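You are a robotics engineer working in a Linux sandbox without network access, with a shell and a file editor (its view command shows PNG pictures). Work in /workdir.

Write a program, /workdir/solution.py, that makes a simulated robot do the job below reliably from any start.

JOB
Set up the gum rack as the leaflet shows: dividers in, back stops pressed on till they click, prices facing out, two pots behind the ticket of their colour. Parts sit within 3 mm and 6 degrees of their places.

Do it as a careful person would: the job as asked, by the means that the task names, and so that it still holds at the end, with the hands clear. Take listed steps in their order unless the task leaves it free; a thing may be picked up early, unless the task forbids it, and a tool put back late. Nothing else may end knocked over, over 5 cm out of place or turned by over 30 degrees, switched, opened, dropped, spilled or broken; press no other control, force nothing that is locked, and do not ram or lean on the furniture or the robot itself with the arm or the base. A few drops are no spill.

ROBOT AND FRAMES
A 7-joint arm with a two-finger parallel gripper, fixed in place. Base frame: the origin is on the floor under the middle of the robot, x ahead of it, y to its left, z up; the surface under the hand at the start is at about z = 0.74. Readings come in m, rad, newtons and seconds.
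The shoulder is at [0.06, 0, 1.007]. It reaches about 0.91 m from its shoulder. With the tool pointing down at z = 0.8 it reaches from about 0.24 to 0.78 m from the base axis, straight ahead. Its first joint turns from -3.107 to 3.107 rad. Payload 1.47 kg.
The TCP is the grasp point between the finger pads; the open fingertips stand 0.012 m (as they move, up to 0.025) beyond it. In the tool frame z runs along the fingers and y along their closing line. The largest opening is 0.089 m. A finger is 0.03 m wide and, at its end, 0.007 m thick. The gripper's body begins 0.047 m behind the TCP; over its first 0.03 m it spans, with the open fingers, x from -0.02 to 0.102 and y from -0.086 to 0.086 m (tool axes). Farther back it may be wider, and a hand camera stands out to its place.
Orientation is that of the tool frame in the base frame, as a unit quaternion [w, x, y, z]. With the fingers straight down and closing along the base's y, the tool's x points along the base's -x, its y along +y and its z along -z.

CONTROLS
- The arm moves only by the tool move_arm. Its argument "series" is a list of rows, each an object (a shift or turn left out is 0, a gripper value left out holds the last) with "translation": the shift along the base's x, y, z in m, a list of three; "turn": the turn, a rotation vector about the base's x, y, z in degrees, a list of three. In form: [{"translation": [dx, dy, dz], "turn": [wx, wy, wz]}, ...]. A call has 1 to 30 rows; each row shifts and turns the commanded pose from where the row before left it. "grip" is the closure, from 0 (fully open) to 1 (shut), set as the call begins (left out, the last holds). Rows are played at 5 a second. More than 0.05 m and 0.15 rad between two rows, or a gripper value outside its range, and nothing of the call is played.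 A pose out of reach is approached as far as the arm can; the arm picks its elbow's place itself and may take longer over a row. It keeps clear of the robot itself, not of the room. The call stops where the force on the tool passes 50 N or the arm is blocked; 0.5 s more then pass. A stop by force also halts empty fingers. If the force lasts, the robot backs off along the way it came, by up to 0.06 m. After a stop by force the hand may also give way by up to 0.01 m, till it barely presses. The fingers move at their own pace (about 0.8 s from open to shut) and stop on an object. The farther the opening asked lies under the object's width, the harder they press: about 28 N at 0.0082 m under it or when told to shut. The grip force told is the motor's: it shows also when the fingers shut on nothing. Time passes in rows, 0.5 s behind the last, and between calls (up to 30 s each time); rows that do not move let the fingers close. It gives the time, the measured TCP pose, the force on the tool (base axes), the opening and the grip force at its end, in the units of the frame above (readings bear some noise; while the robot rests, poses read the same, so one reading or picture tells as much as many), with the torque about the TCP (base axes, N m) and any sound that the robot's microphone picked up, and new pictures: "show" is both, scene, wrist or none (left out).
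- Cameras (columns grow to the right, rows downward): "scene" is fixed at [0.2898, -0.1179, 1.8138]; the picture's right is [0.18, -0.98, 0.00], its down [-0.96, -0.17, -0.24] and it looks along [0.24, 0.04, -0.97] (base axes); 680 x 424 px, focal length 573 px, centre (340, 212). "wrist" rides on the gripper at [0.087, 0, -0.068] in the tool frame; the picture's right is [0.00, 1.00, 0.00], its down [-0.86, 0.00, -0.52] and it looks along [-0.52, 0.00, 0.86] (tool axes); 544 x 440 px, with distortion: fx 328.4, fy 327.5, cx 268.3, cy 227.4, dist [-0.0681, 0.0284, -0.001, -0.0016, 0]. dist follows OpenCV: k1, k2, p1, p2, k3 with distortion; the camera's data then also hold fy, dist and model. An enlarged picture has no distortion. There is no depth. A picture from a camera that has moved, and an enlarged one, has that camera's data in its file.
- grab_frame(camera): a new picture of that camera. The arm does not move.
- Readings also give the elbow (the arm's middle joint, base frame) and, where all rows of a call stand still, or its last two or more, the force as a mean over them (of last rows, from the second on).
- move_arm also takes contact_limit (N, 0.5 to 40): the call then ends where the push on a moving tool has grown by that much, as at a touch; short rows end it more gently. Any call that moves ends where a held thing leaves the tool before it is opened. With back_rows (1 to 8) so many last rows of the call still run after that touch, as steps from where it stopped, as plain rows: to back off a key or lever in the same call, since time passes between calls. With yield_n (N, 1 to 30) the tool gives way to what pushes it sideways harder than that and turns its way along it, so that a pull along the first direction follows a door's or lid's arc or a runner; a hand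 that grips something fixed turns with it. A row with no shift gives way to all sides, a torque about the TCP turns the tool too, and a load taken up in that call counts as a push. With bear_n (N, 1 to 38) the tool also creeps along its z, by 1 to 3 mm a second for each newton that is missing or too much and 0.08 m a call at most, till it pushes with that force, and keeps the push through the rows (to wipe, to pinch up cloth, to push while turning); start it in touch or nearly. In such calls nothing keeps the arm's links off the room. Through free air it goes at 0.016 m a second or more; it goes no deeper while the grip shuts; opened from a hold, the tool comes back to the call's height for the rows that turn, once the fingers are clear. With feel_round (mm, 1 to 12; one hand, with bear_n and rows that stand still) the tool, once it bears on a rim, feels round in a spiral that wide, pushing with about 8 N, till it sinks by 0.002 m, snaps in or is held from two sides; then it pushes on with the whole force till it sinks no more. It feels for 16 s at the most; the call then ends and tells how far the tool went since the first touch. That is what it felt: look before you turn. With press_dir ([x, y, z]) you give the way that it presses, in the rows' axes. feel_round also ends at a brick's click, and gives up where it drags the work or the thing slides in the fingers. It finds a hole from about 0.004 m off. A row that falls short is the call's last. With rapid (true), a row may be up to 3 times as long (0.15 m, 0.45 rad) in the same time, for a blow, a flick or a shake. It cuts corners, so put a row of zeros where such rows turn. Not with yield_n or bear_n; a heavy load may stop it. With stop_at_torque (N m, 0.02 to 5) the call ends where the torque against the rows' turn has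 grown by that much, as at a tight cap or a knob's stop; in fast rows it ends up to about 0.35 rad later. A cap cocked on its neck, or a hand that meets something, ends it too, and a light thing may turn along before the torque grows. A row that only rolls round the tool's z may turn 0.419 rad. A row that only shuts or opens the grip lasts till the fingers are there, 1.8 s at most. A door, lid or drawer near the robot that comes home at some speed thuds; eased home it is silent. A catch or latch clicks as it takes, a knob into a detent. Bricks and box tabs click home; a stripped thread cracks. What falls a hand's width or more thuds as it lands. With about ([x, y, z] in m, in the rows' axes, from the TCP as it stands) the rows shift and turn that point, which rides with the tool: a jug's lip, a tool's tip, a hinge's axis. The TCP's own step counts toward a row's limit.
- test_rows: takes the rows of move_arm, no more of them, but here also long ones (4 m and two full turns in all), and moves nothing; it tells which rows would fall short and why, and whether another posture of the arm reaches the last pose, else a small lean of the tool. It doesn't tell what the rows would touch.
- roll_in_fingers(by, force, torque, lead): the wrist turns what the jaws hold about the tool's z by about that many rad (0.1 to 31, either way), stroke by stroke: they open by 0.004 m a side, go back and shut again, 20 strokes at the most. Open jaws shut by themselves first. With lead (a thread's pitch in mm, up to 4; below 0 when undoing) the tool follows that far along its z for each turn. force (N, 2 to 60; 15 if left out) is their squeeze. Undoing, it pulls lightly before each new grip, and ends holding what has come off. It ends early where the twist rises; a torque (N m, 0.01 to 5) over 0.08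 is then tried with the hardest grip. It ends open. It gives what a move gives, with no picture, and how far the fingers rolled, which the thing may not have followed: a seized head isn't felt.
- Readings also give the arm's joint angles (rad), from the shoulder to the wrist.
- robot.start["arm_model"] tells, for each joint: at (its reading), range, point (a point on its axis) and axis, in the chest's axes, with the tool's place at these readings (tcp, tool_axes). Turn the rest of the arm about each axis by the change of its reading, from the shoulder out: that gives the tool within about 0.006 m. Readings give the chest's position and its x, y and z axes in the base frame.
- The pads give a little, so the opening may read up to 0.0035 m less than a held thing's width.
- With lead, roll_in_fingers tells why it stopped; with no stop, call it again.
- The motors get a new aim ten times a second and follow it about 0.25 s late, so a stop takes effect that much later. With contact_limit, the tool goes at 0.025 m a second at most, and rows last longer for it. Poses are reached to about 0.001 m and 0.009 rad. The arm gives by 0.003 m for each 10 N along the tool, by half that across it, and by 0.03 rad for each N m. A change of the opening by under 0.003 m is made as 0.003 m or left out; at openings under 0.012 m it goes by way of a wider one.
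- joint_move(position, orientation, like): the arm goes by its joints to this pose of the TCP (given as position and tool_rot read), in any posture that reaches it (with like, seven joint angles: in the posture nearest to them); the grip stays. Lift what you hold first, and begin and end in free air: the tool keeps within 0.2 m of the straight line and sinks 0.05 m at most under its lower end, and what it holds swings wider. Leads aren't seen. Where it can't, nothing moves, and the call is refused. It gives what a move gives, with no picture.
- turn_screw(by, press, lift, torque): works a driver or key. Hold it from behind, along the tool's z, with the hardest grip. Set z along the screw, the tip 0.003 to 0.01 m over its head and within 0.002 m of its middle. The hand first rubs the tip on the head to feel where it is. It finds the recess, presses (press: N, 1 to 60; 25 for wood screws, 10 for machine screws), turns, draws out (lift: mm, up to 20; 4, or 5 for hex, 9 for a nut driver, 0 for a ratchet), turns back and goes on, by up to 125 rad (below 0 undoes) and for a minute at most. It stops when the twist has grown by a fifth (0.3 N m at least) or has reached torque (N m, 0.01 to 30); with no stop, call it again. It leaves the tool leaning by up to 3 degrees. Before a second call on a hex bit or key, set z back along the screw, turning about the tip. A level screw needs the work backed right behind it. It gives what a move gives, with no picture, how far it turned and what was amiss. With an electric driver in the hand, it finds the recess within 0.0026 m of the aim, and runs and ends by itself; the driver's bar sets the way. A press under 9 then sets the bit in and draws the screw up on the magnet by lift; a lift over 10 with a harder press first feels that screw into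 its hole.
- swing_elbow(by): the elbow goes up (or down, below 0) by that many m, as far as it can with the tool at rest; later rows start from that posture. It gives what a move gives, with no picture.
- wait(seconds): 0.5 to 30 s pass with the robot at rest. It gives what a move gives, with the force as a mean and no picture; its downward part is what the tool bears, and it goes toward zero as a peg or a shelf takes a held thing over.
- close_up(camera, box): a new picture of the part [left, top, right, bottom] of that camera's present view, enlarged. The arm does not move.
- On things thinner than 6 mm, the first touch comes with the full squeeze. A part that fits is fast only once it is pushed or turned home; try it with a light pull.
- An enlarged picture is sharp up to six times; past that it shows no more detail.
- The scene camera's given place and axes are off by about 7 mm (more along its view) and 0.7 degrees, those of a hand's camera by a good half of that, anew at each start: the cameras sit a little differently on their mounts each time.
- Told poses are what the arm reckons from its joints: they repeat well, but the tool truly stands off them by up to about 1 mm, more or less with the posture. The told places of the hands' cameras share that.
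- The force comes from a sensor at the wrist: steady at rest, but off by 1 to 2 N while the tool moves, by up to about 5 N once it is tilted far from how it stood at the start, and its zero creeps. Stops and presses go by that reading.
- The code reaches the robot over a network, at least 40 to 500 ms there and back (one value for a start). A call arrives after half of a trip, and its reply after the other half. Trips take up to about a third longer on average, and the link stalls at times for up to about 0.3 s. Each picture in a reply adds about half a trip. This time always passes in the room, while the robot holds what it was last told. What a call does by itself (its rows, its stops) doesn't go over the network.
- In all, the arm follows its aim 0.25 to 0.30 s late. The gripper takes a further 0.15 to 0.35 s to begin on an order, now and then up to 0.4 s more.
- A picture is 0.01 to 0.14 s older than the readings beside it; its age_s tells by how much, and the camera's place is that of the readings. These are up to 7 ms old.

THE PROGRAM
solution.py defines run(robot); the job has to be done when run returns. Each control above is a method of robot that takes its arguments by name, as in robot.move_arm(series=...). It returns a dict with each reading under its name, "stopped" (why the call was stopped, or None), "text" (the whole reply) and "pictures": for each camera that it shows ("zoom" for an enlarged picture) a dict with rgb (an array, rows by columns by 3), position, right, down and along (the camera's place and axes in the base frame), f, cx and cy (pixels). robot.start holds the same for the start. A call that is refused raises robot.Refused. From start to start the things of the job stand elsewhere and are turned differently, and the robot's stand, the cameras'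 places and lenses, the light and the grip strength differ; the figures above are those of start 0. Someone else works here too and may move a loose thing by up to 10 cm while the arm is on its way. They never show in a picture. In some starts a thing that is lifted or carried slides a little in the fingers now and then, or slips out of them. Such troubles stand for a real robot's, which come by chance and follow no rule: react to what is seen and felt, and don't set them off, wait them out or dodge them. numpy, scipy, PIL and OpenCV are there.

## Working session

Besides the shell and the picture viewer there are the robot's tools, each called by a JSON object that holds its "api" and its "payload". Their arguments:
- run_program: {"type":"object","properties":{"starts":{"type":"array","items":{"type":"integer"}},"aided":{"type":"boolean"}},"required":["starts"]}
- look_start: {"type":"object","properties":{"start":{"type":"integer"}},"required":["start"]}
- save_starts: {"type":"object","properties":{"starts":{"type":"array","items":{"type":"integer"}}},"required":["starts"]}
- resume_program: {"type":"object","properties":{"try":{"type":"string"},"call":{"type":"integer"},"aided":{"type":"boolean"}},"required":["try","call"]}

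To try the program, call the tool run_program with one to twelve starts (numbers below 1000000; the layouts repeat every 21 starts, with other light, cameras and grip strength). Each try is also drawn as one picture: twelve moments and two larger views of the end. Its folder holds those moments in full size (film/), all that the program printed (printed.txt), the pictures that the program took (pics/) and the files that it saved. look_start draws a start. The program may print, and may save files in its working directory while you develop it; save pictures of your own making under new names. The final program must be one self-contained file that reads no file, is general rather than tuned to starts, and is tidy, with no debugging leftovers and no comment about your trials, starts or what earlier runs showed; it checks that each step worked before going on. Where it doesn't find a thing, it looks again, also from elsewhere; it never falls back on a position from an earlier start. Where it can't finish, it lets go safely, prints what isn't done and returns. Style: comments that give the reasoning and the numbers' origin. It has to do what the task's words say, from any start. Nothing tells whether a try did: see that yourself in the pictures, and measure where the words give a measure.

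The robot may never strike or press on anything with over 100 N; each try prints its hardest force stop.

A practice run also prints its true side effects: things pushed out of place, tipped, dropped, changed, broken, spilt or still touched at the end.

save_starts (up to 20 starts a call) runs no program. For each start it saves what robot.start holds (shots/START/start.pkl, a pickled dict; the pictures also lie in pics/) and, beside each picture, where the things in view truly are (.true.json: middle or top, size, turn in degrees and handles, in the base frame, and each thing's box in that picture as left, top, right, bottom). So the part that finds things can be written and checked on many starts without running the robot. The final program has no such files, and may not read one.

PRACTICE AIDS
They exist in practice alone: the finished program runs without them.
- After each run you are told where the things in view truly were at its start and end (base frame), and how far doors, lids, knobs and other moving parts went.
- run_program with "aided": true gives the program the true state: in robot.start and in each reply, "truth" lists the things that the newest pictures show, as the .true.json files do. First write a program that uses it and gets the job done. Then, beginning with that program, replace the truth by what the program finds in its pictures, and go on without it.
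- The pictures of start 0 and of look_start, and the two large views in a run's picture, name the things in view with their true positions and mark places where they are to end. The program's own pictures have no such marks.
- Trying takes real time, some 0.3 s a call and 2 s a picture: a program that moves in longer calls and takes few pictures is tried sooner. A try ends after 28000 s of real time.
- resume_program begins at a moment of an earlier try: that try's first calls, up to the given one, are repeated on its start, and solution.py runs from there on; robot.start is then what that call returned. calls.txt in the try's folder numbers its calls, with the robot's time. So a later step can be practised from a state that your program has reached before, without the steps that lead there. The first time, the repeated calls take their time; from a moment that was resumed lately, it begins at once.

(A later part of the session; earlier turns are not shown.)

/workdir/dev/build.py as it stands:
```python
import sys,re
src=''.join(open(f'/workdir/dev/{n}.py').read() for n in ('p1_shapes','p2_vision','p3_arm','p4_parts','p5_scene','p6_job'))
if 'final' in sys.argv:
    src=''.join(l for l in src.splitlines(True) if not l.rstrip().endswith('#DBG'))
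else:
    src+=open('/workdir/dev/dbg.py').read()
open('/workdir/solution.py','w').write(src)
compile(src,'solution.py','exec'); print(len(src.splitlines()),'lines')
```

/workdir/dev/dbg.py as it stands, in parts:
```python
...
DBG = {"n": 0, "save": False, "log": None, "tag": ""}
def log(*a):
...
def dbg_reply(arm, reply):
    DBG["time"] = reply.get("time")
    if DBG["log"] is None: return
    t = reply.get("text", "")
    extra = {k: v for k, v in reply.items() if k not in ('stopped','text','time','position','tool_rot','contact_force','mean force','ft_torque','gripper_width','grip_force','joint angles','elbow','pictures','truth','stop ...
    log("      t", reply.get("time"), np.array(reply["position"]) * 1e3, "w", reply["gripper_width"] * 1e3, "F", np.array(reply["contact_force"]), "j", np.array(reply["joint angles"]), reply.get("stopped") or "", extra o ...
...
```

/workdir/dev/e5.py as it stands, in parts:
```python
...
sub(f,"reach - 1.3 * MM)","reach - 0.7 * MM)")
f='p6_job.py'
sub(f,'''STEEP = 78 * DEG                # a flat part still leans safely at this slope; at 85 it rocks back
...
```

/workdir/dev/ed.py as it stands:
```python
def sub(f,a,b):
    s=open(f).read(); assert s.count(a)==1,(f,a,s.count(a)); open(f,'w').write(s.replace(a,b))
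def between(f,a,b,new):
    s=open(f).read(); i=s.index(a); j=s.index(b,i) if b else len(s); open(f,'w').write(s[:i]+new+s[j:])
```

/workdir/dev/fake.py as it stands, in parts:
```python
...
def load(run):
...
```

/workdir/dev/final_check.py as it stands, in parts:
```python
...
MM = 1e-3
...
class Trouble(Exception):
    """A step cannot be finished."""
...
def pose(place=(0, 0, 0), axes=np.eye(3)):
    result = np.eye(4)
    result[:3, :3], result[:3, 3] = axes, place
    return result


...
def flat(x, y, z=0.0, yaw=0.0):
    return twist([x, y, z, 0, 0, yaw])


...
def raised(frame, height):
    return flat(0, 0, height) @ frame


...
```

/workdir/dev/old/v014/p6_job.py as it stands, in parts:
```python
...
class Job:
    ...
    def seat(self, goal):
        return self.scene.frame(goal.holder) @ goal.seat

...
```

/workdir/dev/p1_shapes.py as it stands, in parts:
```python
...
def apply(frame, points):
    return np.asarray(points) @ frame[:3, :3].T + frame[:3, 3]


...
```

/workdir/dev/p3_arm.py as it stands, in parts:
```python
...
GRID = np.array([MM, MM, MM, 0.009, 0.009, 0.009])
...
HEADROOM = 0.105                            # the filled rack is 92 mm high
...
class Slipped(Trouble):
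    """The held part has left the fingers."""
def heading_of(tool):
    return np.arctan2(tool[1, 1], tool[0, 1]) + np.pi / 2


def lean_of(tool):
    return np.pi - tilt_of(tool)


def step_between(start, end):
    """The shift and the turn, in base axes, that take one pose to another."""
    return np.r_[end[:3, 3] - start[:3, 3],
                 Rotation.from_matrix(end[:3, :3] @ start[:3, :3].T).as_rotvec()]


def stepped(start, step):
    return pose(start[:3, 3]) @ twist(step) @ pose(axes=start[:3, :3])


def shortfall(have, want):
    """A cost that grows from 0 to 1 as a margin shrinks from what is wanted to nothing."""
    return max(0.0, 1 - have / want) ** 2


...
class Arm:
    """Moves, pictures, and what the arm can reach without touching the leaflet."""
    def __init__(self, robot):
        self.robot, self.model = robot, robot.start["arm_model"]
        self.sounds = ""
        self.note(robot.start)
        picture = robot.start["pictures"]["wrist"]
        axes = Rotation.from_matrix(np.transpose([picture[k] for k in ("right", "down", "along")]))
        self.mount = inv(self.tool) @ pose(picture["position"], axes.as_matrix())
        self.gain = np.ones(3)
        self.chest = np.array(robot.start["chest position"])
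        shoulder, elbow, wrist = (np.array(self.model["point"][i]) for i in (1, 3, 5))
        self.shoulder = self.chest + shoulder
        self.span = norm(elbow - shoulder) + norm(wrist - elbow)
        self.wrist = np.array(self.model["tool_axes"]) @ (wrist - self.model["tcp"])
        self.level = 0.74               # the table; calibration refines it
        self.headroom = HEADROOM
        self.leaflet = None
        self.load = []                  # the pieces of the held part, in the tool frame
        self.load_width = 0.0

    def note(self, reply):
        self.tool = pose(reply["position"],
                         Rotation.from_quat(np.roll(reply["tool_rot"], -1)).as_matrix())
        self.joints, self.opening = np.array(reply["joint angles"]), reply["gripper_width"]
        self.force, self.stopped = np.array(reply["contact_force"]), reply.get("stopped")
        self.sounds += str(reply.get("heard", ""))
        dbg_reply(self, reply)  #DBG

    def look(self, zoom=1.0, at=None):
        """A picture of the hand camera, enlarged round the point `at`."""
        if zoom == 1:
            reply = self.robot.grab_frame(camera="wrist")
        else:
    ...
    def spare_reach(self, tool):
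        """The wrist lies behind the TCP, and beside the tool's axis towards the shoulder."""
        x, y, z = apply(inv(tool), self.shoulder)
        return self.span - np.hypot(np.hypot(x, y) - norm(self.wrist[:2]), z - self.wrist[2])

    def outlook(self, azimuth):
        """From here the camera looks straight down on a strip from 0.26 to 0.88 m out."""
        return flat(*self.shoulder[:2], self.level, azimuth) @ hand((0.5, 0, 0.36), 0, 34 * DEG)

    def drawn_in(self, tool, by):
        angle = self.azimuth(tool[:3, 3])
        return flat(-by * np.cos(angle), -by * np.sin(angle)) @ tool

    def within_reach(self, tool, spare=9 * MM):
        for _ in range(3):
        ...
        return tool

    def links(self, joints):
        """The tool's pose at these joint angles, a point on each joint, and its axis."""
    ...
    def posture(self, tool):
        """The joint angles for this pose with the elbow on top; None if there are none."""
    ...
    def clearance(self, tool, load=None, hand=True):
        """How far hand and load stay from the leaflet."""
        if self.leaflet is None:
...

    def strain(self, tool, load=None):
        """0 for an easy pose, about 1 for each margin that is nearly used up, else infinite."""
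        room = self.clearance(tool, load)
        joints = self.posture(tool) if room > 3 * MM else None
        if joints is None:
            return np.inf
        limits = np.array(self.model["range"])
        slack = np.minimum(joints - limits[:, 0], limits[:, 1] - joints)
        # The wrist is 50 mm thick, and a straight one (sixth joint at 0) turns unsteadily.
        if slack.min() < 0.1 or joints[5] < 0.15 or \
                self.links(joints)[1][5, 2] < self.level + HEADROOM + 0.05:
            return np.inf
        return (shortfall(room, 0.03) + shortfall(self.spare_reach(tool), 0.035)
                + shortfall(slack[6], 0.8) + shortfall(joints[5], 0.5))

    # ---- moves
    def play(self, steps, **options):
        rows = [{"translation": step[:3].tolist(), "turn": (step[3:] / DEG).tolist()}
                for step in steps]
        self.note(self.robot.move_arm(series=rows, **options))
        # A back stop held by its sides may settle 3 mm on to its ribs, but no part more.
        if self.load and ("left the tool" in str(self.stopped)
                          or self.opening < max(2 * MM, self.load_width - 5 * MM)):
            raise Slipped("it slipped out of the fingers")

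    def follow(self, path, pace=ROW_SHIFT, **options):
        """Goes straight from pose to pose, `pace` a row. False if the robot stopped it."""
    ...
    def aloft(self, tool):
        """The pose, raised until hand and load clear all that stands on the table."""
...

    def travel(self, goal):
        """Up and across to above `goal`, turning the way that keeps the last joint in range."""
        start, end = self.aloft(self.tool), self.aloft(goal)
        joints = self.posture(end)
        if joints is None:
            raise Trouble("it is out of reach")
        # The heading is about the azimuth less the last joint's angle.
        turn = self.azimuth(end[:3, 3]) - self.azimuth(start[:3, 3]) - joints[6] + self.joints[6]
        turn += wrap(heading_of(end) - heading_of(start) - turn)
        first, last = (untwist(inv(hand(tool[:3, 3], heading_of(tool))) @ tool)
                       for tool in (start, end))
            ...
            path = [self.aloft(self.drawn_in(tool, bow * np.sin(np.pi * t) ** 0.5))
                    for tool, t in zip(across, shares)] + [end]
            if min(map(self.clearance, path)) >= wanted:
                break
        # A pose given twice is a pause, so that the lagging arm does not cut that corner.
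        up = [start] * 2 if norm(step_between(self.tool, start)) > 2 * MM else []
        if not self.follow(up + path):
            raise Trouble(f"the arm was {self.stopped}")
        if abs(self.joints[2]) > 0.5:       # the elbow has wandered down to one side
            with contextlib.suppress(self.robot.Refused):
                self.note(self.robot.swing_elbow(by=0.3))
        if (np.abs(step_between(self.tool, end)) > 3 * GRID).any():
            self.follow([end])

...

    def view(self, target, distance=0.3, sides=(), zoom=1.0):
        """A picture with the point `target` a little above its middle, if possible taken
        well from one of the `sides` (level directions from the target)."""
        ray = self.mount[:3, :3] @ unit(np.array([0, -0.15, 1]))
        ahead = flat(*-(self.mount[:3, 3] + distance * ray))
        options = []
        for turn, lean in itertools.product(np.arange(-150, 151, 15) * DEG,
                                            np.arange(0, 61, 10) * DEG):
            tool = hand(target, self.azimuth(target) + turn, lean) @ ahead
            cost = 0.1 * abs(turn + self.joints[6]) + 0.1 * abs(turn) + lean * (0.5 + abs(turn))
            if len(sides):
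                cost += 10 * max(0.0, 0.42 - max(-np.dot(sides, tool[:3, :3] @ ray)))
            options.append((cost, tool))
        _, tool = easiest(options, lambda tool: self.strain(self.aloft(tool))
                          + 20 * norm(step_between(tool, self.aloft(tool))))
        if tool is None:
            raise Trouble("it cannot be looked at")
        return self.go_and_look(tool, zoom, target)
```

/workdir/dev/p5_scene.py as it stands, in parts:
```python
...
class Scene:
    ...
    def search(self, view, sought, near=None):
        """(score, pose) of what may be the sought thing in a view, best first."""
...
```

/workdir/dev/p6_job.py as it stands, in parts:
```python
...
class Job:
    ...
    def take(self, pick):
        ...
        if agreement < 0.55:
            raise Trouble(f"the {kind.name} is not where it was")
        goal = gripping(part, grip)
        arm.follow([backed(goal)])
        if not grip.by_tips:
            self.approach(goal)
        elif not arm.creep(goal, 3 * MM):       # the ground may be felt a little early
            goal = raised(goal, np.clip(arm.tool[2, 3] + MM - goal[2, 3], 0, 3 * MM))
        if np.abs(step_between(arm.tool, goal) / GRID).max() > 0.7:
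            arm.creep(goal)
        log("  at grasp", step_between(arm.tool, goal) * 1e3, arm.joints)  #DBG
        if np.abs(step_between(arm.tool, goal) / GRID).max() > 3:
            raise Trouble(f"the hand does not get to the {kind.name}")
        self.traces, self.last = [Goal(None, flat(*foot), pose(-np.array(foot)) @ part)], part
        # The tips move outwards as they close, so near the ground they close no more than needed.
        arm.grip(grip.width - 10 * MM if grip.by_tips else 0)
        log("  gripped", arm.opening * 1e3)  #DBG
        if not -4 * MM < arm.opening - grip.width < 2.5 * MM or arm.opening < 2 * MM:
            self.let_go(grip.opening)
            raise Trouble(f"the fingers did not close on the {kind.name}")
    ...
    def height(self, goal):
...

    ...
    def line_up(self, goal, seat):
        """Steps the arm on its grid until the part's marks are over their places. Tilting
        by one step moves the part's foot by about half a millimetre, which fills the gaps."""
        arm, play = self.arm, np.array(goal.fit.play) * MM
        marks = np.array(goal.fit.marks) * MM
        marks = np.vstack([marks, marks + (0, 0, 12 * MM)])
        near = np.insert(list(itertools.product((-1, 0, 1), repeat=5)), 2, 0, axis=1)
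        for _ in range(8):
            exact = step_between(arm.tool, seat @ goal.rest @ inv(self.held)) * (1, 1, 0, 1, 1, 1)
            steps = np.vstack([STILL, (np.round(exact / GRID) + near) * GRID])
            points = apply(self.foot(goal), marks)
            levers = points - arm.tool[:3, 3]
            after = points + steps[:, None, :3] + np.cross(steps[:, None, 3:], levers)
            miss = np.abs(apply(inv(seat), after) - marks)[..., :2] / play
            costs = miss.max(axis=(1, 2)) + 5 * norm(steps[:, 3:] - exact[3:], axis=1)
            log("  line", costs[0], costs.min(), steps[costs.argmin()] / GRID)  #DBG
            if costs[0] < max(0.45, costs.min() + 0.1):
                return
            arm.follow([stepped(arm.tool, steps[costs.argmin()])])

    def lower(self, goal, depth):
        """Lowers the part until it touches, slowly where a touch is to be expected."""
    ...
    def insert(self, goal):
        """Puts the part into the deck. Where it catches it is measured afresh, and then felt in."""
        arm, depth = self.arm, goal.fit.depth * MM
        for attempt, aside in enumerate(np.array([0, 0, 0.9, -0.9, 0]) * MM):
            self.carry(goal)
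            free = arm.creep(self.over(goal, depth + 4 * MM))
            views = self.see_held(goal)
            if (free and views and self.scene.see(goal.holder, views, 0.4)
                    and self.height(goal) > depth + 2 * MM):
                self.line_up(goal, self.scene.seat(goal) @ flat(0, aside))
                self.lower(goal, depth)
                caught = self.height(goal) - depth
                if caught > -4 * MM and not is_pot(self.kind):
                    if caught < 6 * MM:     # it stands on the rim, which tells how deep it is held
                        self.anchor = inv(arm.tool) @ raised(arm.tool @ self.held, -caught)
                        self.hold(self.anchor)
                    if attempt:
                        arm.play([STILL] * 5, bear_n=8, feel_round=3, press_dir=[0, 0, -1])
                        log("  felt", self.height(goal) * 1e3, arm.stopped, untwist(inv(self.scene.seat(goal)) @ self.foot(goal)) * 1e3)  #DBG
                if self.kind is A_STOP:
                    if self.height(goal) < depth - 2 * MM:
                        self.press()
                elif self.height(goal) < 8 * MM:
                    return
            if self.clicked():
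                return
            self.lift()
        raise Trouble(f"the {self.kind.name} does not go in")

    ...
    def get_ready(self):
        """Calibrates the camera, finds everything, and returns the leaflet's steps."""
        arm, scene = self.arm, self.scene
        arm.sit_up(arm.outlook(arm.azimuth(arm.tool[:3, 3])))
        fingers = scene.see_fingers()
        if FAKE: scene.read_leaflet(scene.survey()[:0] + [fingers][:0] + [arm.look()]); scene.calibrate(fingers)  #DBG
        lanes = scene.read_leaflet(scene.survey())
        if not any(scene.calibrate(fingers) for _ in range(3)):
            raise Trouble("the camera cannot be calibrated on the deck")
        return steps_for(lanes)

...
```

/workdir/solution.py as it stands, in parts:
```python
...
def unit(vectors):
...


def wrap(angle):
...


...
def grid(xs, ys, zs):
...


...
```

```bash
cd /workdir && sed -n 1,30p dev/replay.py | cut -c1-160; grep -n "LEAFLET" dev/p1_shapes.py dev/p2_vision.py dev/p4_parts.py | head; ls shots | head -3
```

```text
import sys, json, pickle, glob, importlib.util, numpy as np, cv2
from PIL import Image
spec=importlib.util.spec_from_file_location('sol','/workdir/solution.py'); S=importlib.util.module_from_spec(spec); sys.modules['sol']=S; spec.loader.exec_modul
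from numpy.linalg import inv, norm
from scipy.spatial.transform import Rotation
def pic(path):
    j=json.load(open(path[:-3]+'json')); j['rgb']=np.array(Image.open(path).convert('RGB')); return j
def campose(j):
    return S.pose(j['position'], Rotation.from_matrix(np.transpose([j[k] for k in ('right','down','along')])).as_matrix())
def told_mount(start):
    r=pickle.load(open(f'/workdir/shots/{start}/start.pkl','rb'))
    tool=S.pose(r['position'],Rotation.from_quat(np.roll(r['tool_rot'],-1)).as_matrix())
    return inv(tool)@campose(r['pictures']['wrist'])
def view(path,told,mount,opening=0.0888):
    j=pic(path); return S.View(j,campose(j)@inv(told),opening,mount,S.table_gain(j['rgb']))
class Tools:
    """tool pose from a picture's told camera place, fitted on a debug run of the same start"""
    def __init__(self, run):
        from scipy.optimize import least_squares
        ds=[pickle.load(open(f,'rb')) for f in sorted(glob.glob(run+'/held*.pkl'))]
        self.ref=told_mount(0); self.mount=ds[-1]['mount']; self.last=ds[-1]
        cams=[campose(d['pics'][0]) for d in ds]
        def res(x):
            self.x=x
            return np.concatenate([S.step_between(self.tool(c),d['tool'])*(1,1,1,.3,.3,.3) for c,d in zip(cams,ds)]+[x*0.03])
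        r=least_squares(res,np.zeros(12),loss='soft_l1',f_scale=3e-4); self.x=r.x; print('tools rms',np.sqrt((r.fun**2).mean())*1e3)
    def tool(self,c): return S.stepped(c,self.x[:6])@S.twist(self.x[6:])@inv(self.ref)
    def view(self,path,opening=0.0888):
        j=pic(path); return S.View(j,self.tool(campose(j)),opening,self.mount,S.table_gain(j['rgb']))
dev/p1_shapes.py:264:LEAFLET_LEAN = 30 * DEG
dev/p1_shapes.py:265:LEAFLET = [solid([(x, y, z) for x in (-210, 210)
dev/p2_vision.py:412:        [across, up * np.sin(LEAFLET_LEAN), up * np.cos(LEAFLET_LEAN)], axis=-1)))
0
1
10
```

```bash
cd /workdir && sed -n 258,272p dev/p1_shapes.py; cat > dev/twist.py <<'EOF'
import sys,re,pickle,numpy as np
from replay import S
class R: start=pickle.load(open('/workdir/shots/0/start.pkl','rb'))
arm=S.Arm(R)
rows=[]
for f in sys.argv[1:]:
    try: L=open(f+"/log.txt").read().splitlines()
    except Exception: continue
    prev=None
    for l in L:
        m=re.search(r"t ([\d.]+) .* w ([\d.]+) .* j \[([^\]]+)\]",l)
        if not m: continue
        j=np.array([float(x) for x in m.group(3).split()])
        if (abs(j[2])>0.5 or abs(j[4])>1.3 or j[5]<0.1) and (prev is None or np.abs(j-prev).max()>0.3):
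            tool=arm.links(j)[0]; p=arm.posture(tool)
            if p is None: print("none",f,m.group(1)); continue
            tools=[arm.links(j*(1-t)+p*t)[0] for t in np.linspace(0,1,15)]
            pts=np.array([S.apply(t,S.HAND_CORNERS) for t in tools])
            sink=pts[0,:,2].min()-pts[:,:,2].min(); side=np.linalg.norm((pts-pts[0])[:,:,:2],axis=2).max()
            print(f.split('/')[-1],m.group(1),"w",m.group(2)[:2],np.round(j,1),"->",np.round(p[[1,4,5]],1),"lean %.0f sink %.0f side %.0f"%(S.lean_of(tool)/S.DEG,sink*1e3,side*1e3))
            prev=j
EOF
cd dev; python3 twist.py ../runs/02[4679]_* > /tmp/tw.txt; wc -l /tmp/tw.txt; awk 'NR%4==0' /tmp/tw.txt | sed 's/  */ /g' | cut -c5-120 | head -60
```

```text
DIVIDER_SLOTS = [flat(0, y * MM, 10 * MM) for y in (-51, -17, 17, 51)]
TICKET_STAND = [block((-35, 35), (-70, 70), (0, 22.3), WOOD, 0.5)]
TICKET_SLOTS = [flat(0, y * MM, 10 * MM) for y in (-48, 0, 48)]

# The leaflet: an A3 card that leans back by 30 degrees, origin in the middle of its foot.
# All under and behind it counts as solid.
LEAFLET_LEAN = 30 * DEG
LEAFLET = [solid([(x, y, z) for x in (-210, 210)
                  for y, z in ((0, 0), (150, 260), (300, 260), (300, 0))], WHITE)]


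def finger_reach(opening):
    """How far the tips stand beyond the TCP: the linkage swings them along an arc."""
    return 24.2 * MM - 2.6 * (opening - 18 * MM) ** 2

189 /tmp/tw.txt
start126 401.80 w 4. [ 0.3 -0.1 -0.6 2.6 -0.1 0.6 0.1] -> [-0.1 0. 0.6] lean 1 sink 0 side 1
start126 712.90 w 88 [ 0.6 -0.4 -0.7 2.3 -0.3 1.1 0.2] -> [-0.3 0. 1.1] lean 0 sink 0 side 7
start129 550.20 w 88 [ 0.4 0.6 0.6 1.2 -0.4 1.4 0.2] -> [ 0.6 -0. 1.4] lean 1 sink 11 side 6
start129 651.90 w 18 [ 0.3 1. 0.7 1. -0.6 1.4 -0.7] -> [0.9 0. 1.3] lean 1 sink 16 side 10
start129 865.90 w 88 [ 1. 0.1 -0.4 2.3 -2. 0.2 2.3] -> [ 0.1 -2. 0.3] lean 50 sink 1 side 0
start131 312.00 w 4. [ 0.6 -0.1 -0.7 2.3 -0.1 0.9 -0. ] -> [-0.1 -0. 0.9] lean 1 sink 0 side 2
start131 666.10 w 4. [ 0.2 0.3 -0.6 2. 0.2 1. -0.5] -> [0.2 0. 0.9] lean 1 sink 7 side 3
start133 384.10 w 88 [ 0.4 -0.2 0.1 2.6 -2.1 0.3 2.3] -> [-0.2 -2.1 0.3] lean 50 sink 0 side 0
start133 710.70 w 88 [-1.4 -0.4 1. 2.3 0.4 1.1 -0.3] -> [-0.2 -0. 1.1] lean 0 sink 0 side 15
start134 365.20 w 89 [ 1. 0.1 -0.4 2.3 -2. 0.2 2.3] -> [ 0.1 -2. 0.3] lean 50 sink 1 side 0
start134 426.40 w 89 [ 0.7 0.2 0. 2.1 -1.5 0.6 2. ] -> [ 0.2 -1.5 0.6] lean 50 sink 0 side 0
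start134 498.70 w 18 [ 0.1 0.6 0.5 1.6 -0.3 1.1 -0.9] -> [ 0.5 -0. 1. ] lean 1 sink 10 side 5
start135 473.60 w 88 [ 1.5 0.4 -0.8 2.5 0.6 -0.4 0. ] -> [ 0.2 -2.1 0.3] lean 50 sink 51 side 116
start135 546.20 w 88 [ 0.5 0.3 -0. 2.1 -2. 0.2 2.2] -> [ 0.3 -1.9 0.2] lean 50 sink 0 side 0
start12 48.80 w 88 [-0.4 0.5 0.6 1.7 -0.3 1.1 -1.6] -> [ 0.5 -0. 1. ] lean 1 sink 12 side 6
start12 190.90 w 43 [-1.2 0.5 1.2 2.5 0.9 -0.2 -3. ] -> [0.2 1.7 0.2] lean 33 sink 49 side 226
start12 533.30 w 4. [ 0.4 0.4 -0.5 1.8 0.2 1. 1.2] -> [0.4 0. 1. ] lean 1 sink 7 side 3
start12 763.90 w 88 [-0.1 0.2 -0. 2.2 1.9 0.2 -2.1] -> [0.2 1.9 0.2] lean 49 sink 0 side 0
start12 886.10 w 4. [ 0.4 0.9 -0.5 1.1 0.4 1.3 1.3] -> [0.8 0. 1.3] lean 0 sink 10 side 5
start12 1225.40 w 88 [-1.1 0.4 0.8 2.4 -0.7 -0.3 0.1] -> [0.2 1.9 0.2] lean 50 sink 41 side 98
start12 1252.10 w 88 [-0.8 0.2 0.9 2.2 2. 0.1 -2.4] -> [0.1 2. 0.3] lean 50 sink 13 side 4
start13 402.80 w 4. [ 1.3 0.8 -0.7 1.2 0.2 1.3 1.7] -> [ 0.7 -0.3 1.3] lean 15 sink 19 side 9
start13 549.10 w 4. [ 0.2 0.1 -0.6 2.5 0.1 0.6 -0.7] -> [0.1 0. 0.6] lean 0 sink 3 side 2
start138 63.80 w 88 [ 0.8 -0.1 0.1 2.6 -1.6 0.6 2.2] -> [-0.1 -1.6 0.6] lean 50 sink 0 side 0
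start138 495.20 w 88 [ 0.5 0.5 -0.6 1.6 0.3 1.2 1.9] -> [0.4 0. 1.2] lean 0 sink 11 side 5
start138 1018.20 w 88 [-1.3 0.8 1.5 2.4 1. -0.5 -1.7] -> [0.2 2. 0.3] lean 50 sink 133 side 77
start138 1274.10 w 88 [ 0. 0.2 0. 2.3 2. 0.3 -2.2] -> [0.1 2. 0.3] lean 50 sink 0 side 0
start138 1296.30 w 88 [-1.3 0.8 1.5 2.3 1. -0.5 -1.7] -> [0.2 2. 0.3] lean 50 sink 136 side 78
start138 1313.80 w 88 [-0.9 0.4 0.6 2.4 -0.8 -0.4 0.2] -> [0.2 2. 0.3] lean 50 sink 39 side 121
start139 208.00 w 88 [ 0.4 -0.1 -0.6 2.1 -0. 1.1 0. ] -> [-0.1 0. 1.1] lean 0 sink 0 side 1
start139 666.50 w 4. [ 0.8 -0.5 -1.2 2.7 0.2 0. -0.9] -> [-0.2 1.3 0.4] lean 40 sink 0 side 32
start139 711.10 w 88 [ 0.8 -0.1 0.1 2.6 -1.6 0.6 2.2] -> [-0.1 -1.6 0.6] lean 50 sink 0 side 0
start140 113.20 w 88 [ 0.9 0.5 -0.6 1.6 0.3 1.2 1.9] -> [0.4 0. 1.2] lean 0 sink 9 side 4
start140 367.20 w 17 [ 0.2 0.9 0.5 1.2 -0.4 1.2 -1. ] -> [0.8 0. 1.2] lean 0 sink 10 side 5
start140 580.10 w 88 [ 0.5 -0.2 0.1 2.6 -2.1 0.3 2.3] -> [-0.2 -2.1 0.3] lean 50 sink 0 side 0
start140 933.80 w 24 [ 0.3 0.7 0.5 1.5 -0.4 1.1 -0.9] -> [ 0.6 -0. 1. ] lean 0 sink 10 side 6
start140 1060.30 w 88 [-0.2 -0.9 -0.7 3.1 0.6 0.4 -1.6] -> [-0.7 1.2 0.9] lean 50 sink 0 side 13
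start140 1080.40 w 88 [-1.2 -0.2 0.9 2.2 0.1 1. -0.4] -> [-0.1 -0. 1. ] lean 0 sink 0 side 5
start19 470.60 w 88 [ 0.2 -0.3 -0.4 2.7 2.1 0.2 -2.4] -> [-0.3 2. 0.3] lean 50 sink 0 side 2
start19 494.00 w 18 [-0.1 1. 0.9 1.2 -0.7 1.3 -0.9] -> [0.7 0. 1.1] lean 1 sink 36 side 23
start19 547.80 w 88 [ 0. 0.7 0.7 1.2 -0.4 1.4 0.2] -> [0.6 0. 1.4] lean 0 sink 17 side 10
start19 576.90 w 4. [ 0.8 1.3 -1.6 1.5 -1.8 -1.6 3.1] -> [ 0.2 -0. 0.9] lean 1 sink 23 side 284
start19 672.40 w 88 [ 0.8 -0.8 -0.9 3.1 0.6 -0.4 -1.2] -> [-0.5 2. 0.3] lean 50 sink 8 side 43
start19 769.50 w 88 [ 0.4 -0.5 0.8 2.2 0.6 0.8 -0.4] -> [-0.4 -0. 0.6] lean 34 sink 0 side 17
start19 786.30 w 88 [-0.6 -0. 0.6 2. 0. 1.2 -0. ] -> [-0. -0. 1.2] lean 0 sink 0 side 1
start19 1611.50 w 88 [-0.1 -0.4 -0.6 2.2 -0.4 0.7 0.3] -> [-0.3 0. 0.6] lean 34 sink 0 side 8
start19 1631.10 w 88 [-0.7 -0.4 -0.6 2.2 -0.4 0.7 0.3] -> [-0.3 -0. 0.6] lean 34 sink 0 side 8
```

```bash
cd /workdir && for t in 1018.20 1296.30; do grep -A3 "t $t" runs/027_start138/log.txt | grep "^      t" | sed 's/F \[[^]]*\]//' | cut -c1-130; done; grep -A3 "t 190.90" runs/026_start12/log.txt | grep "^      t" | sed 's/F \[[^]]*\]//'| cut -c1-130; grep -ih "refus" runs/02[0-9]_*/calls.txt | cut -c1-200 | head -5; grep -c joint_move runs/029_start19/calls.txt; grep -h "joint_move" runs/027_start138/calls.txt | head -3 | cut -c1-250; sort -k1,1 /tmp/tw.txt | awk '$NF>100' | sed 's/  */ /g' | cut -c5-120 | head -30
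```

```text
      t 1018.20 [620.10 -34.80 889.40] w 88.80  j [-1.31 0.83 1.48 2.35 1.01 -0.48 -1.70]  
      t 1020.40 [620.70 -35.10 889.20] w 88.80  j [-1.20 0.48 1.03 2.47 -0.22 -0.34 -0.41]  {'out of reach, approached as far as t
      t 1023.90 [620.50 -34.40 890.00] w 88.80  j [-0.05 0.18 0.00 2.23 2.00 0.26 -2.22]  
      t 1296.30 [619.40 -34.30 889.80] w 88.80  j [-1.31 0.85 1.49 2.34 1.03 -0.51 -1.73]  
      t 1298.70 [620.90 -34.10 890.10] w 88.80  j [-1.03 0.40 0.78 2.43 -0.61 -0.38 -0.00]  {'out of reach, approached as far as t
      t 1302.90 [621.10 -33.80 890.10] w 88.80  j [-0.05 0.18 0.01 2.22 2.03 0.25 -2.24]  
      t 190.90 [535.20 -46.10 797.20] w 43.90  j [-1.21 0.50 1.18 2.53 0.93 -0.21 -2.96]  
      t 193.60 [534.10 -46.00 786.00] w 43.90  j [-1.20 0.54 1.13 2.56 0.73 -0.25 -2.81]  
      t 195.00 [534.70 -46.50 781.50] w 43.90  j [-1.18 0.54 1.07 2.58 0.55 -0.26 -2.65]  
      t 197.30 [534.70 -45.80 775.60] w 43.90  j [-1.16 0.56 1.05 2.57 0.54 -0.27 -2.65] stopped in row 7: the force on the tool c
57
1 3.6 s joint_move
11 19.0 s joint_move
14 25.9 s joint_move
start135 473.60 w 88 [ 1.5 0.4 -0.8 2.5 0.6 -0.4 0. ] -> [ 0.2 -2.1 0.3] lean 50 sink 51 side 116
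start135 542.00 w 88 [ 1.2 0.4 -0.4 2.3 0.9 -0.4 -0.3] -> [ 0.3 -2. 0.2] lean 50 sink 24 side 115
start12 190.90 w 43 [-1.2 0.5 1.2 2.5 0.9 -0.2 -3. ] -> [0.2 1.7 0.2] lean 33 sink 49 side 226
start12 195.00 w 43 [-1.2 0.5 1.1 2.6 0.6 -0.3 -2.6] -> [0.3 1.8 0.2] lean 33 sink 53 side 241
start138 1298.70 w 88 [-1. 0.4 0.8 2.4 -0.6 -0.4 -0. ] -> [0.2 2. 0.3] lean 50 sink 49 side 107
start138 1313.80 w 88 [-0.9 0.4 0.6 2.4 -0.8 -0.4 0.2] -> [0.2 2. 0.3] lean 50 sink 39 side 121
start19 1628.80 w 88 [ 0.7 -1.7 -0.7 2.1 -1.8 2.1 0.8] -> [-0.3 0. 0.6] lean 34 sink 0 side 214
start19 539.80 w 88 [ 0.4 -0.2 -1.1 3. -1. -0.5 0.2] -> [-0.4 2. 0.3] lean 50 sink 27 side 134
start19 561.60 w 18 [ 0.6 1.2 -0.4 0.4 -2.8 -1.5 1.8] -> [0.4 0. 0.9] lean 0 sink 2 side 300
start19 571.70 w 4. [ 0.6 1.3 -0.8 0.4 -2.4 -1.6 1.8] -> [0.4 0. 1. ] lean 1 sink 1 side 306
start19 576.90 w 4. [ 0.8 1.3 -1.6 1.5 -1.8 -1.6 3.1] -> [ 0.2 -0. 0.9] lean 1 sink 23 side 284
start19 585.60 w 4. [ 0.9 1.4 -1.7 1.8 -1.7 -1.6 3.1] -> [0.1 0. 0.7] lean 4 sink 37 side 239
start19 663.50 w 88 [ 0.6 1. -1.3 1.2 -2.2 -1.6 2.3] -> [0.1 0. 1.1] lean 0 sink 12 side 300
start19 664.90 w 88 [ 0.4 0.8 -0.7 1.2 -2.7 -1.4 2.6] -> [0.1 0. 1.1] lean 1 sink 6 side 281
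start19 674.70 w 88 [ 0.4 -0.3 -1. 3. -1.1 -0.5 0.1] -> [-0.5 2. 0.3] lean 50 sink 25 side 128
start19 778.30 w 88 [ 0.7 -1.7 -0.7 2.1 -1.8 2.1 0.8] -> [-0.3 0. 0.7] lean 33 sink 0 side 217
```

```bash
cd /workdir/dev && cat > e30.py <<'EOF'
from ed import sub
sub("p3_arm.py", '''        self.robot, self.model = robot, robot.start["arm_model"]
        self.sounds = ""
        self.note(robot.start)
''', '''        self.robot, self.model = robot, robot.start["arm_model"]
        self.sounds = ""
        self.load = []                  # the pieces of the held part, in the tool frame
        self.load_width = 0.0
        self.note(robot.start)
''')
sub("p3_arm.py", '''        self.leaflet = None
        self.load = []                  # the pieces of the held part, in the tool frame
        self.load_width = 0.0

''', '''        self.leaflet = None

''')
sub("p3_arm.py", '''        dbg_reply(self, reply)  #DBG
''', '''        dbg_reply(self, reply)  #DBG
        # A back stop held by its sides may settle 3 mm on to its ribs, but no part more.
        if self.load and ("left the tool" in str(self.stopped)
                          or self.opening < max(2 * MM, self.load_width - 5 * MM)):
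            raise Slipped("it slipped out of the fingers")
''')
sub("p3_arm.py", '''        self.note(self.robot.move_arm(series=rows, **options))
        # A back stop held by its sides may settle 3 mm on to its ribs, but no part more.
        if self.load and ("left the tool" in str(self.stopped)
                          or self.opening < max(2 * MM, self.load_width - 5 * MM)):
            raise Slipped("it slipped out of the fingers")
''', '''        self.note(self.robot.move_arm(series=rows, **options))
''')
sub("p3_arm.py", '''        # The wrist is 50 mm thick, and a straight one (sixth joint at 0) turns unsteadily.
        if slack.min() < 0.1 or joints[5] < 0.15 or \\
                self.links(joints)[1][5, 2] < self.level + HEADROOM + 0.05:
            return np.inf
        return (shortfall(room, 0.03) + shortfall(self.spare_reach(tool), 0.035)
                + shortfall(slack[6], 0.8) + shortfall(joints[5], 0.5))
''', '''        # A straight wrist (sixth joint at 0) turns unsteadily, the more so the farther the fifth
        # joint has to swing it round. The wrist is 50 mm thick.
        bend = joints[5] - 0.2 * abs(joints[4])
        if (slack.min() < 0.1 or bend < 0.15
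                or self.links(joints)[1][5, 2] < self.level + HEADROOM + 0.05):
            return np.inf
        return (shortfall(room, 0.03) + shortfall(self.spare_reach(tool), 0.035)
                + shortfall(slack[6], 0.8) + shortfall(bend, 0.5))
''')
a = open("p3_arm.py").read()
i = a.index("        if abs(self.joints[2]) > 0.5:")
j = a.index("    def view(self, target")
a = a[:i] + '''        self.sit_up(end)
        if self.off(end) > 3:
            self.follow([end])
        if self.off(end) > 10:
            raise Trouble("the arm does not get to where it is sent")

    def off(self, tool):
        """By how many steps of its grid the arm misses a pose."""
        return np.abs(step_between(self.tool, tool) / GRID).max()

    def by_joints(self, tool):
        joints = self.posture(tool)
        turn = np.roll(Rotation.from_matrix(tool[:3, :3]).as_quat(), 1)
        if joints is not None:
            with contextlib.suppress(self.robot.Refused):
                self.note(self.robot.joint_move(position=tool[:3, 3].tolist(),
                                                orientation=turn.tolist(), like=joints.tolist()))

    def sit_up(self, tool):
        """In straight moves the elbow wanders sideways and the wrist can flip over, until some
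        joint is at its end. A move by the joints undoes that. It swings the hand about, so the
        hand first rises, and draws back from the leaflet, as far as that takes."""
        for _ in range(4):
            joints = self.posture(tool)
            if joints is None or np.abs(joints - self.joints).max() < 0.3:
                return
            way = [self.links(each)[0] for each in np.linspace(self.joints, joints, 13)]
            way = [self.tool @ inv(way[0]) @ each for each in way]      # the model is 6 mm off
            sink = max(self.aloft(each)[2, 3] - each[2, 3] for each in way)
            near = min(map(self.clearance, way)) < min(0.02, 0.7 * self.clearance(tool))
            log("  situp", self.joints, joints, sink * 1e3, near)  #DBG
            if sink < 8 * MM and not near:
                break
            tool = self.within_reach(raised(self.drawn_in(tool, 0.05 * near), sink))
            self.follow([tool])
        self.by_joints(tool)

    def go_and_look(self, tool, zoom=1.0, at=None):
        self.travel(tool)
        return self.look(zoom, at)

''' + a[j:]
open("p3_arm.py", "w").write(a)
sub("p6_job.py", "arm.sit_up(arm.outlook(", "arm.by_joints(arm.outlook(")
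sub("p6_job.py", "if np.abs(step_between(arm.tool, goal) / GRID).max() > 0.7:", "if arm.off(goal) > 0.7:")
sub("p6_job.py", "if np.abs(step_between(arm.tool, goal) / GRID).max() > 3:", "if arm.off(goal) > 3:")
sub("p6_job.py", '''        by one step moves the part's foot by about half a millimetre, which fills the gaps."""
''', '''        by one step moves the part's foot by about half a millimetre, which fills the gaps.
        False if they stay far off."""
''')
sub("p6_job.py", '''            if costs[0] < max(0.45, costs.min() + 0.1):
                return
            arm.follow([stepped(arm.tool, steps[costs.argmin()])])
''', '''            if costs[0] < max(0.45, costs.min() + 0.1):
                break
            arm.follow([stepped(arm.tool, steps[costs.argmin()])])
        return costs[0] < costs.min() + 3
''')
sub("p6_job.py", '''                    and self.height(goal) > depth + 2 * MM):
                self.line_up(goal, self.scene.seat(goal) @ flat(0, aside))
''', '''                    and self.height(goal) > depth + 2 * MM
                    and self.line_up(goal, self.scene.seat(goal) @ flat(0, aside))):
''')
EOF
python3 e30.py && python3 build.py && grep -n "aloft\|within_reach" p3_arm.py | head -20; grep -n "def shows_colour" -A22 p4_parts.py p2_vision.py | cut -c1-130
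```

```text
2451 lines
125:    def within_reach(self, tool, spare=9 * MM):
219:    def aloft(self, tool):
223:        return self.within_reach(raised(tool, max(0.0, self.level + self.headroom - lowest)))
227:        start, end = self.aloft(self.tool), self.aloft(goal)
243:            path = [self.aloft(self.drawn_in(tool, bow * np.sin(np.pi * t) ** 0.5))
279:            sink = max(self.aloft(each)[2, 3] - each[2, 3] for each in way)
284:            tool = self.within_reach(raised(self.drawn_in(tool, 0.05 * near), sink))
305:        _, tool = easiest(options, lambda tool: self.strain(self.aloft(tool))
306:                          + 20 * norm(step_between(tool, self.aloft(tool))))
p4_parts.py:217:def shows_colour(view, kind, part):
p4_parts.py-218-    """Whether the part's colour shows on its top, which is never in the shade."""
p4_parts.py-219-    points = apply(part, edge_points(kind.shape, MM))
p4_parts.py-220-    top = points[points[:, 2] > points[:, 2].max() - 3 * MM]
p4_parts.py-221-    labels = view.labels_at((top + top.mean(axis=0)) / 2)
p4_parts.py-222-    return (labels == kind.colour).sum() > 0.6 * (labels != UNSEEN).sum()
p4_parts.py-223-
p4_parts.py-224-
p4_parts.py-225-def right_way_round(views, kind, ticket, covers):
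p4_parts.py-226-    """A ticket's outline looks alike in eight ways; its white label tells them apart. Returns
p4_parts.py-227-    the pose that suits the views best, or None if they show neither face."""
p4_parts.py-228-    middle, face = middle_of(kind.shape), grid(range(-21, 22, 2), [0], range(3, 46, 2))
p4_parts.py-229-    label = ((np.abs(face[:, 0]) < LABEL_HALF * MM)
p4_parts.py-230-             & (np.abs(2 * face[:, 2] / MM - LABEL_FOOT - LABEL_TOP) < LABEL_TOP - LABEL_FOOT))
p4_parts.py-231-    scored = []
p4_parts.py-232-    for flip, angle in itertools.product((np.eye(4), HALF_TURN), (0, 180, 90, 270)):
p4_parts.py-233-        twin, right = ticket @ pose(middle) @ tipped(y=angle) @ flip @ pose(-middle), []
p4_parts.py-234-        for view in views:
p4_parts.py-235-            towards = unit(apply(inv(twin), view.eye) - middle)[1]
p4_parts.py-236-            points = apply(twin, face + (0, 2 * MM * np.sign(towards), 0))
p4_parts.py-237-            labels = view.labels_at(points)
p4_parts.py-238-            # In the shade the blue ticket is as dull as the table, and white as dark as the deck.
p4_parts.py-239-            plain = np.isin(labels, [kind.colour] + [TABLE] * (kind.colour == BLUEBERRY))
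```

```bash
cd /workdir/dev && cat > e31.py <<'EOF'
from ed import sub
sub("p3_arm.py", '''    def travel(self, goal):
        """Up and across to above `goal`, turning the way that keeps the last joint in range."""
''', '''    def travel(self, goal, tolerance=10):
        """Up and across to above `goal`, turning the way that keeps the last joint in range.
        The tolerance is in steps of the grid."""
''')
sub("p3_arm.py", '''        if self.off(end) > 10:
''', '''        if self.off(end) > 5: log("OFF", self.off(end), tolerance)  #DBG
        if self.off(end) > tolerance:
''')
sub("p3_arm.py", '''        self.travel(tool)
        return self.look(zoom, at)''', '''        self.travel(tool, np.inf)       # a picture comes with the pose that it was taken from
        return self.look(zoom, at)''')
EOF
python3 e31.py && python3 build.py && cat > tview.py <<'EOF'
import sys,pickle,numpy as np,importlib.util
def load(p,n):
    spec=importlib.util.spec_from_file_location(n,p); S=importlib.util.module_from_spec(spec); sys.modules[n]=S; spec.loader.exec_module(S); return S
class R: start=pickle.load(open('/workdir/shots/0/start.pkl','rb'))
for name,p in (("old","/workdir/dev/old/v028/solution.py"),("new","/workdir/solution.py")):
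    S=load(p,name); arm=S.Arm(R); arm.go_and_look=lambda tool,z,at: tool
    for r in (0.33,0.4,0.5,0.6,0.7,0.8):
        out=[]
        for ang in (0,20,45,90,135,160,180):
            side=np.array([np.cos(ang*S.DEG),np.sin(ang*S.DEG),0]); target=np.array([0.06+r,0,0.775])
            tool=arm.aloft(arm.view(target,0.26,[side]))
            eye=(tool@arm.mount)[:3,3]; ray=S.unit(target-eye); j=arm.posture(tool)
            out.append("%.2f/%2.0f/%4.0f"%(-side@ray,S.lean_of(tool)/S.DEG,S.wrap(S.heading_of(tool))/S.DEG))
        print(name,r,"  ".join(out))
EOF
OMP_NUM_THREADS=1 python3 tview.py
```

```text
2453 lines
old 0.33 0.38/ 0/   0  0.38/ 0/  15  0.38/ 0/  45  0.38/ 0/  90  0.38/ 0/ 135  0.38/ 0/ 150  0.33/ 0/-150
old 0.4 0.38/ 0/   0  0.38/ 0/  15  0.38/ 0/  45  0.38/ 0/  90  0.38/ 0/ 135  0.42/50/ -45  0.33/ 0/-150
old 0.5 0.38/ 0/   0  0.38/ 0/  15  0.38/ 0/  45  0.38/ 0/  90  0.38/ 0/ 135  0.46/50/ -15  0.45/50/ -15
old 0.6 0.38/ 0/   0  0.38/ 0/  15  0.38/ 0/  45  0.38/ 0/  90  0.38/ 0/ 135  0.46/50/ -15  0.45/50/ -15
old 0.7 0.29/ 0/   0  0.30/ 0/  15  0.33/ 0/  45  0.43/60/ -45  0.45/50/ -30  0.45/50/ -30  0.45/50/ -15
old 0.8 -0.11/ 0/   0  -0.08/ 0/  15  0.05/ 0/  45  0.43/60/ -45  0.45/50/ -30  0.45/50/ -30  0.59/60/ -15
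new 0.33 0.38/ 0/   0  0.38/ 0/  15  0.38/ 0/  45  0.38/ 0/  90  0.38/ 0/ 135  0.38/ 0/ 150  0.33/ 0/-150
new 0.4 0.38/ 0/   0  0.38/ 0/  15  0.38/ 0/  45  0.38/ 0/  90  0.38/ 0/ 135  0.42/50/ -45  0.33/ 0/-150
new 0.5 0.38/ 0/   0  0.38/ 0/  15  0.38/ 0/  45  0.38/ 0/  90  0.38/ 0/ 135  0.45/50/ -30  0.33/ 0/-150
new 0.6 0.38/ 0/   0  0.38/ 0/  15  0.38/ 0/  45  0.38/ 0/  90  0.38/ 0/ 135  0.45/50/ -30  0.33/ 0/-150
new 0.7 0.29/ 0/   0  0.30/ 0/  15  0.33/ 0/  45  0.43/60/ -45  0.46/50/ -45  0.42/50/ -45  0.53/60/ -30
new 0.8 -0.11/ 0/   0  -0.08/ 0/  15  0.05/ 0/  45  0.43/60/ -45  0.46/50/ -45  0.45/50/ -30  0.53/60/ -30
```

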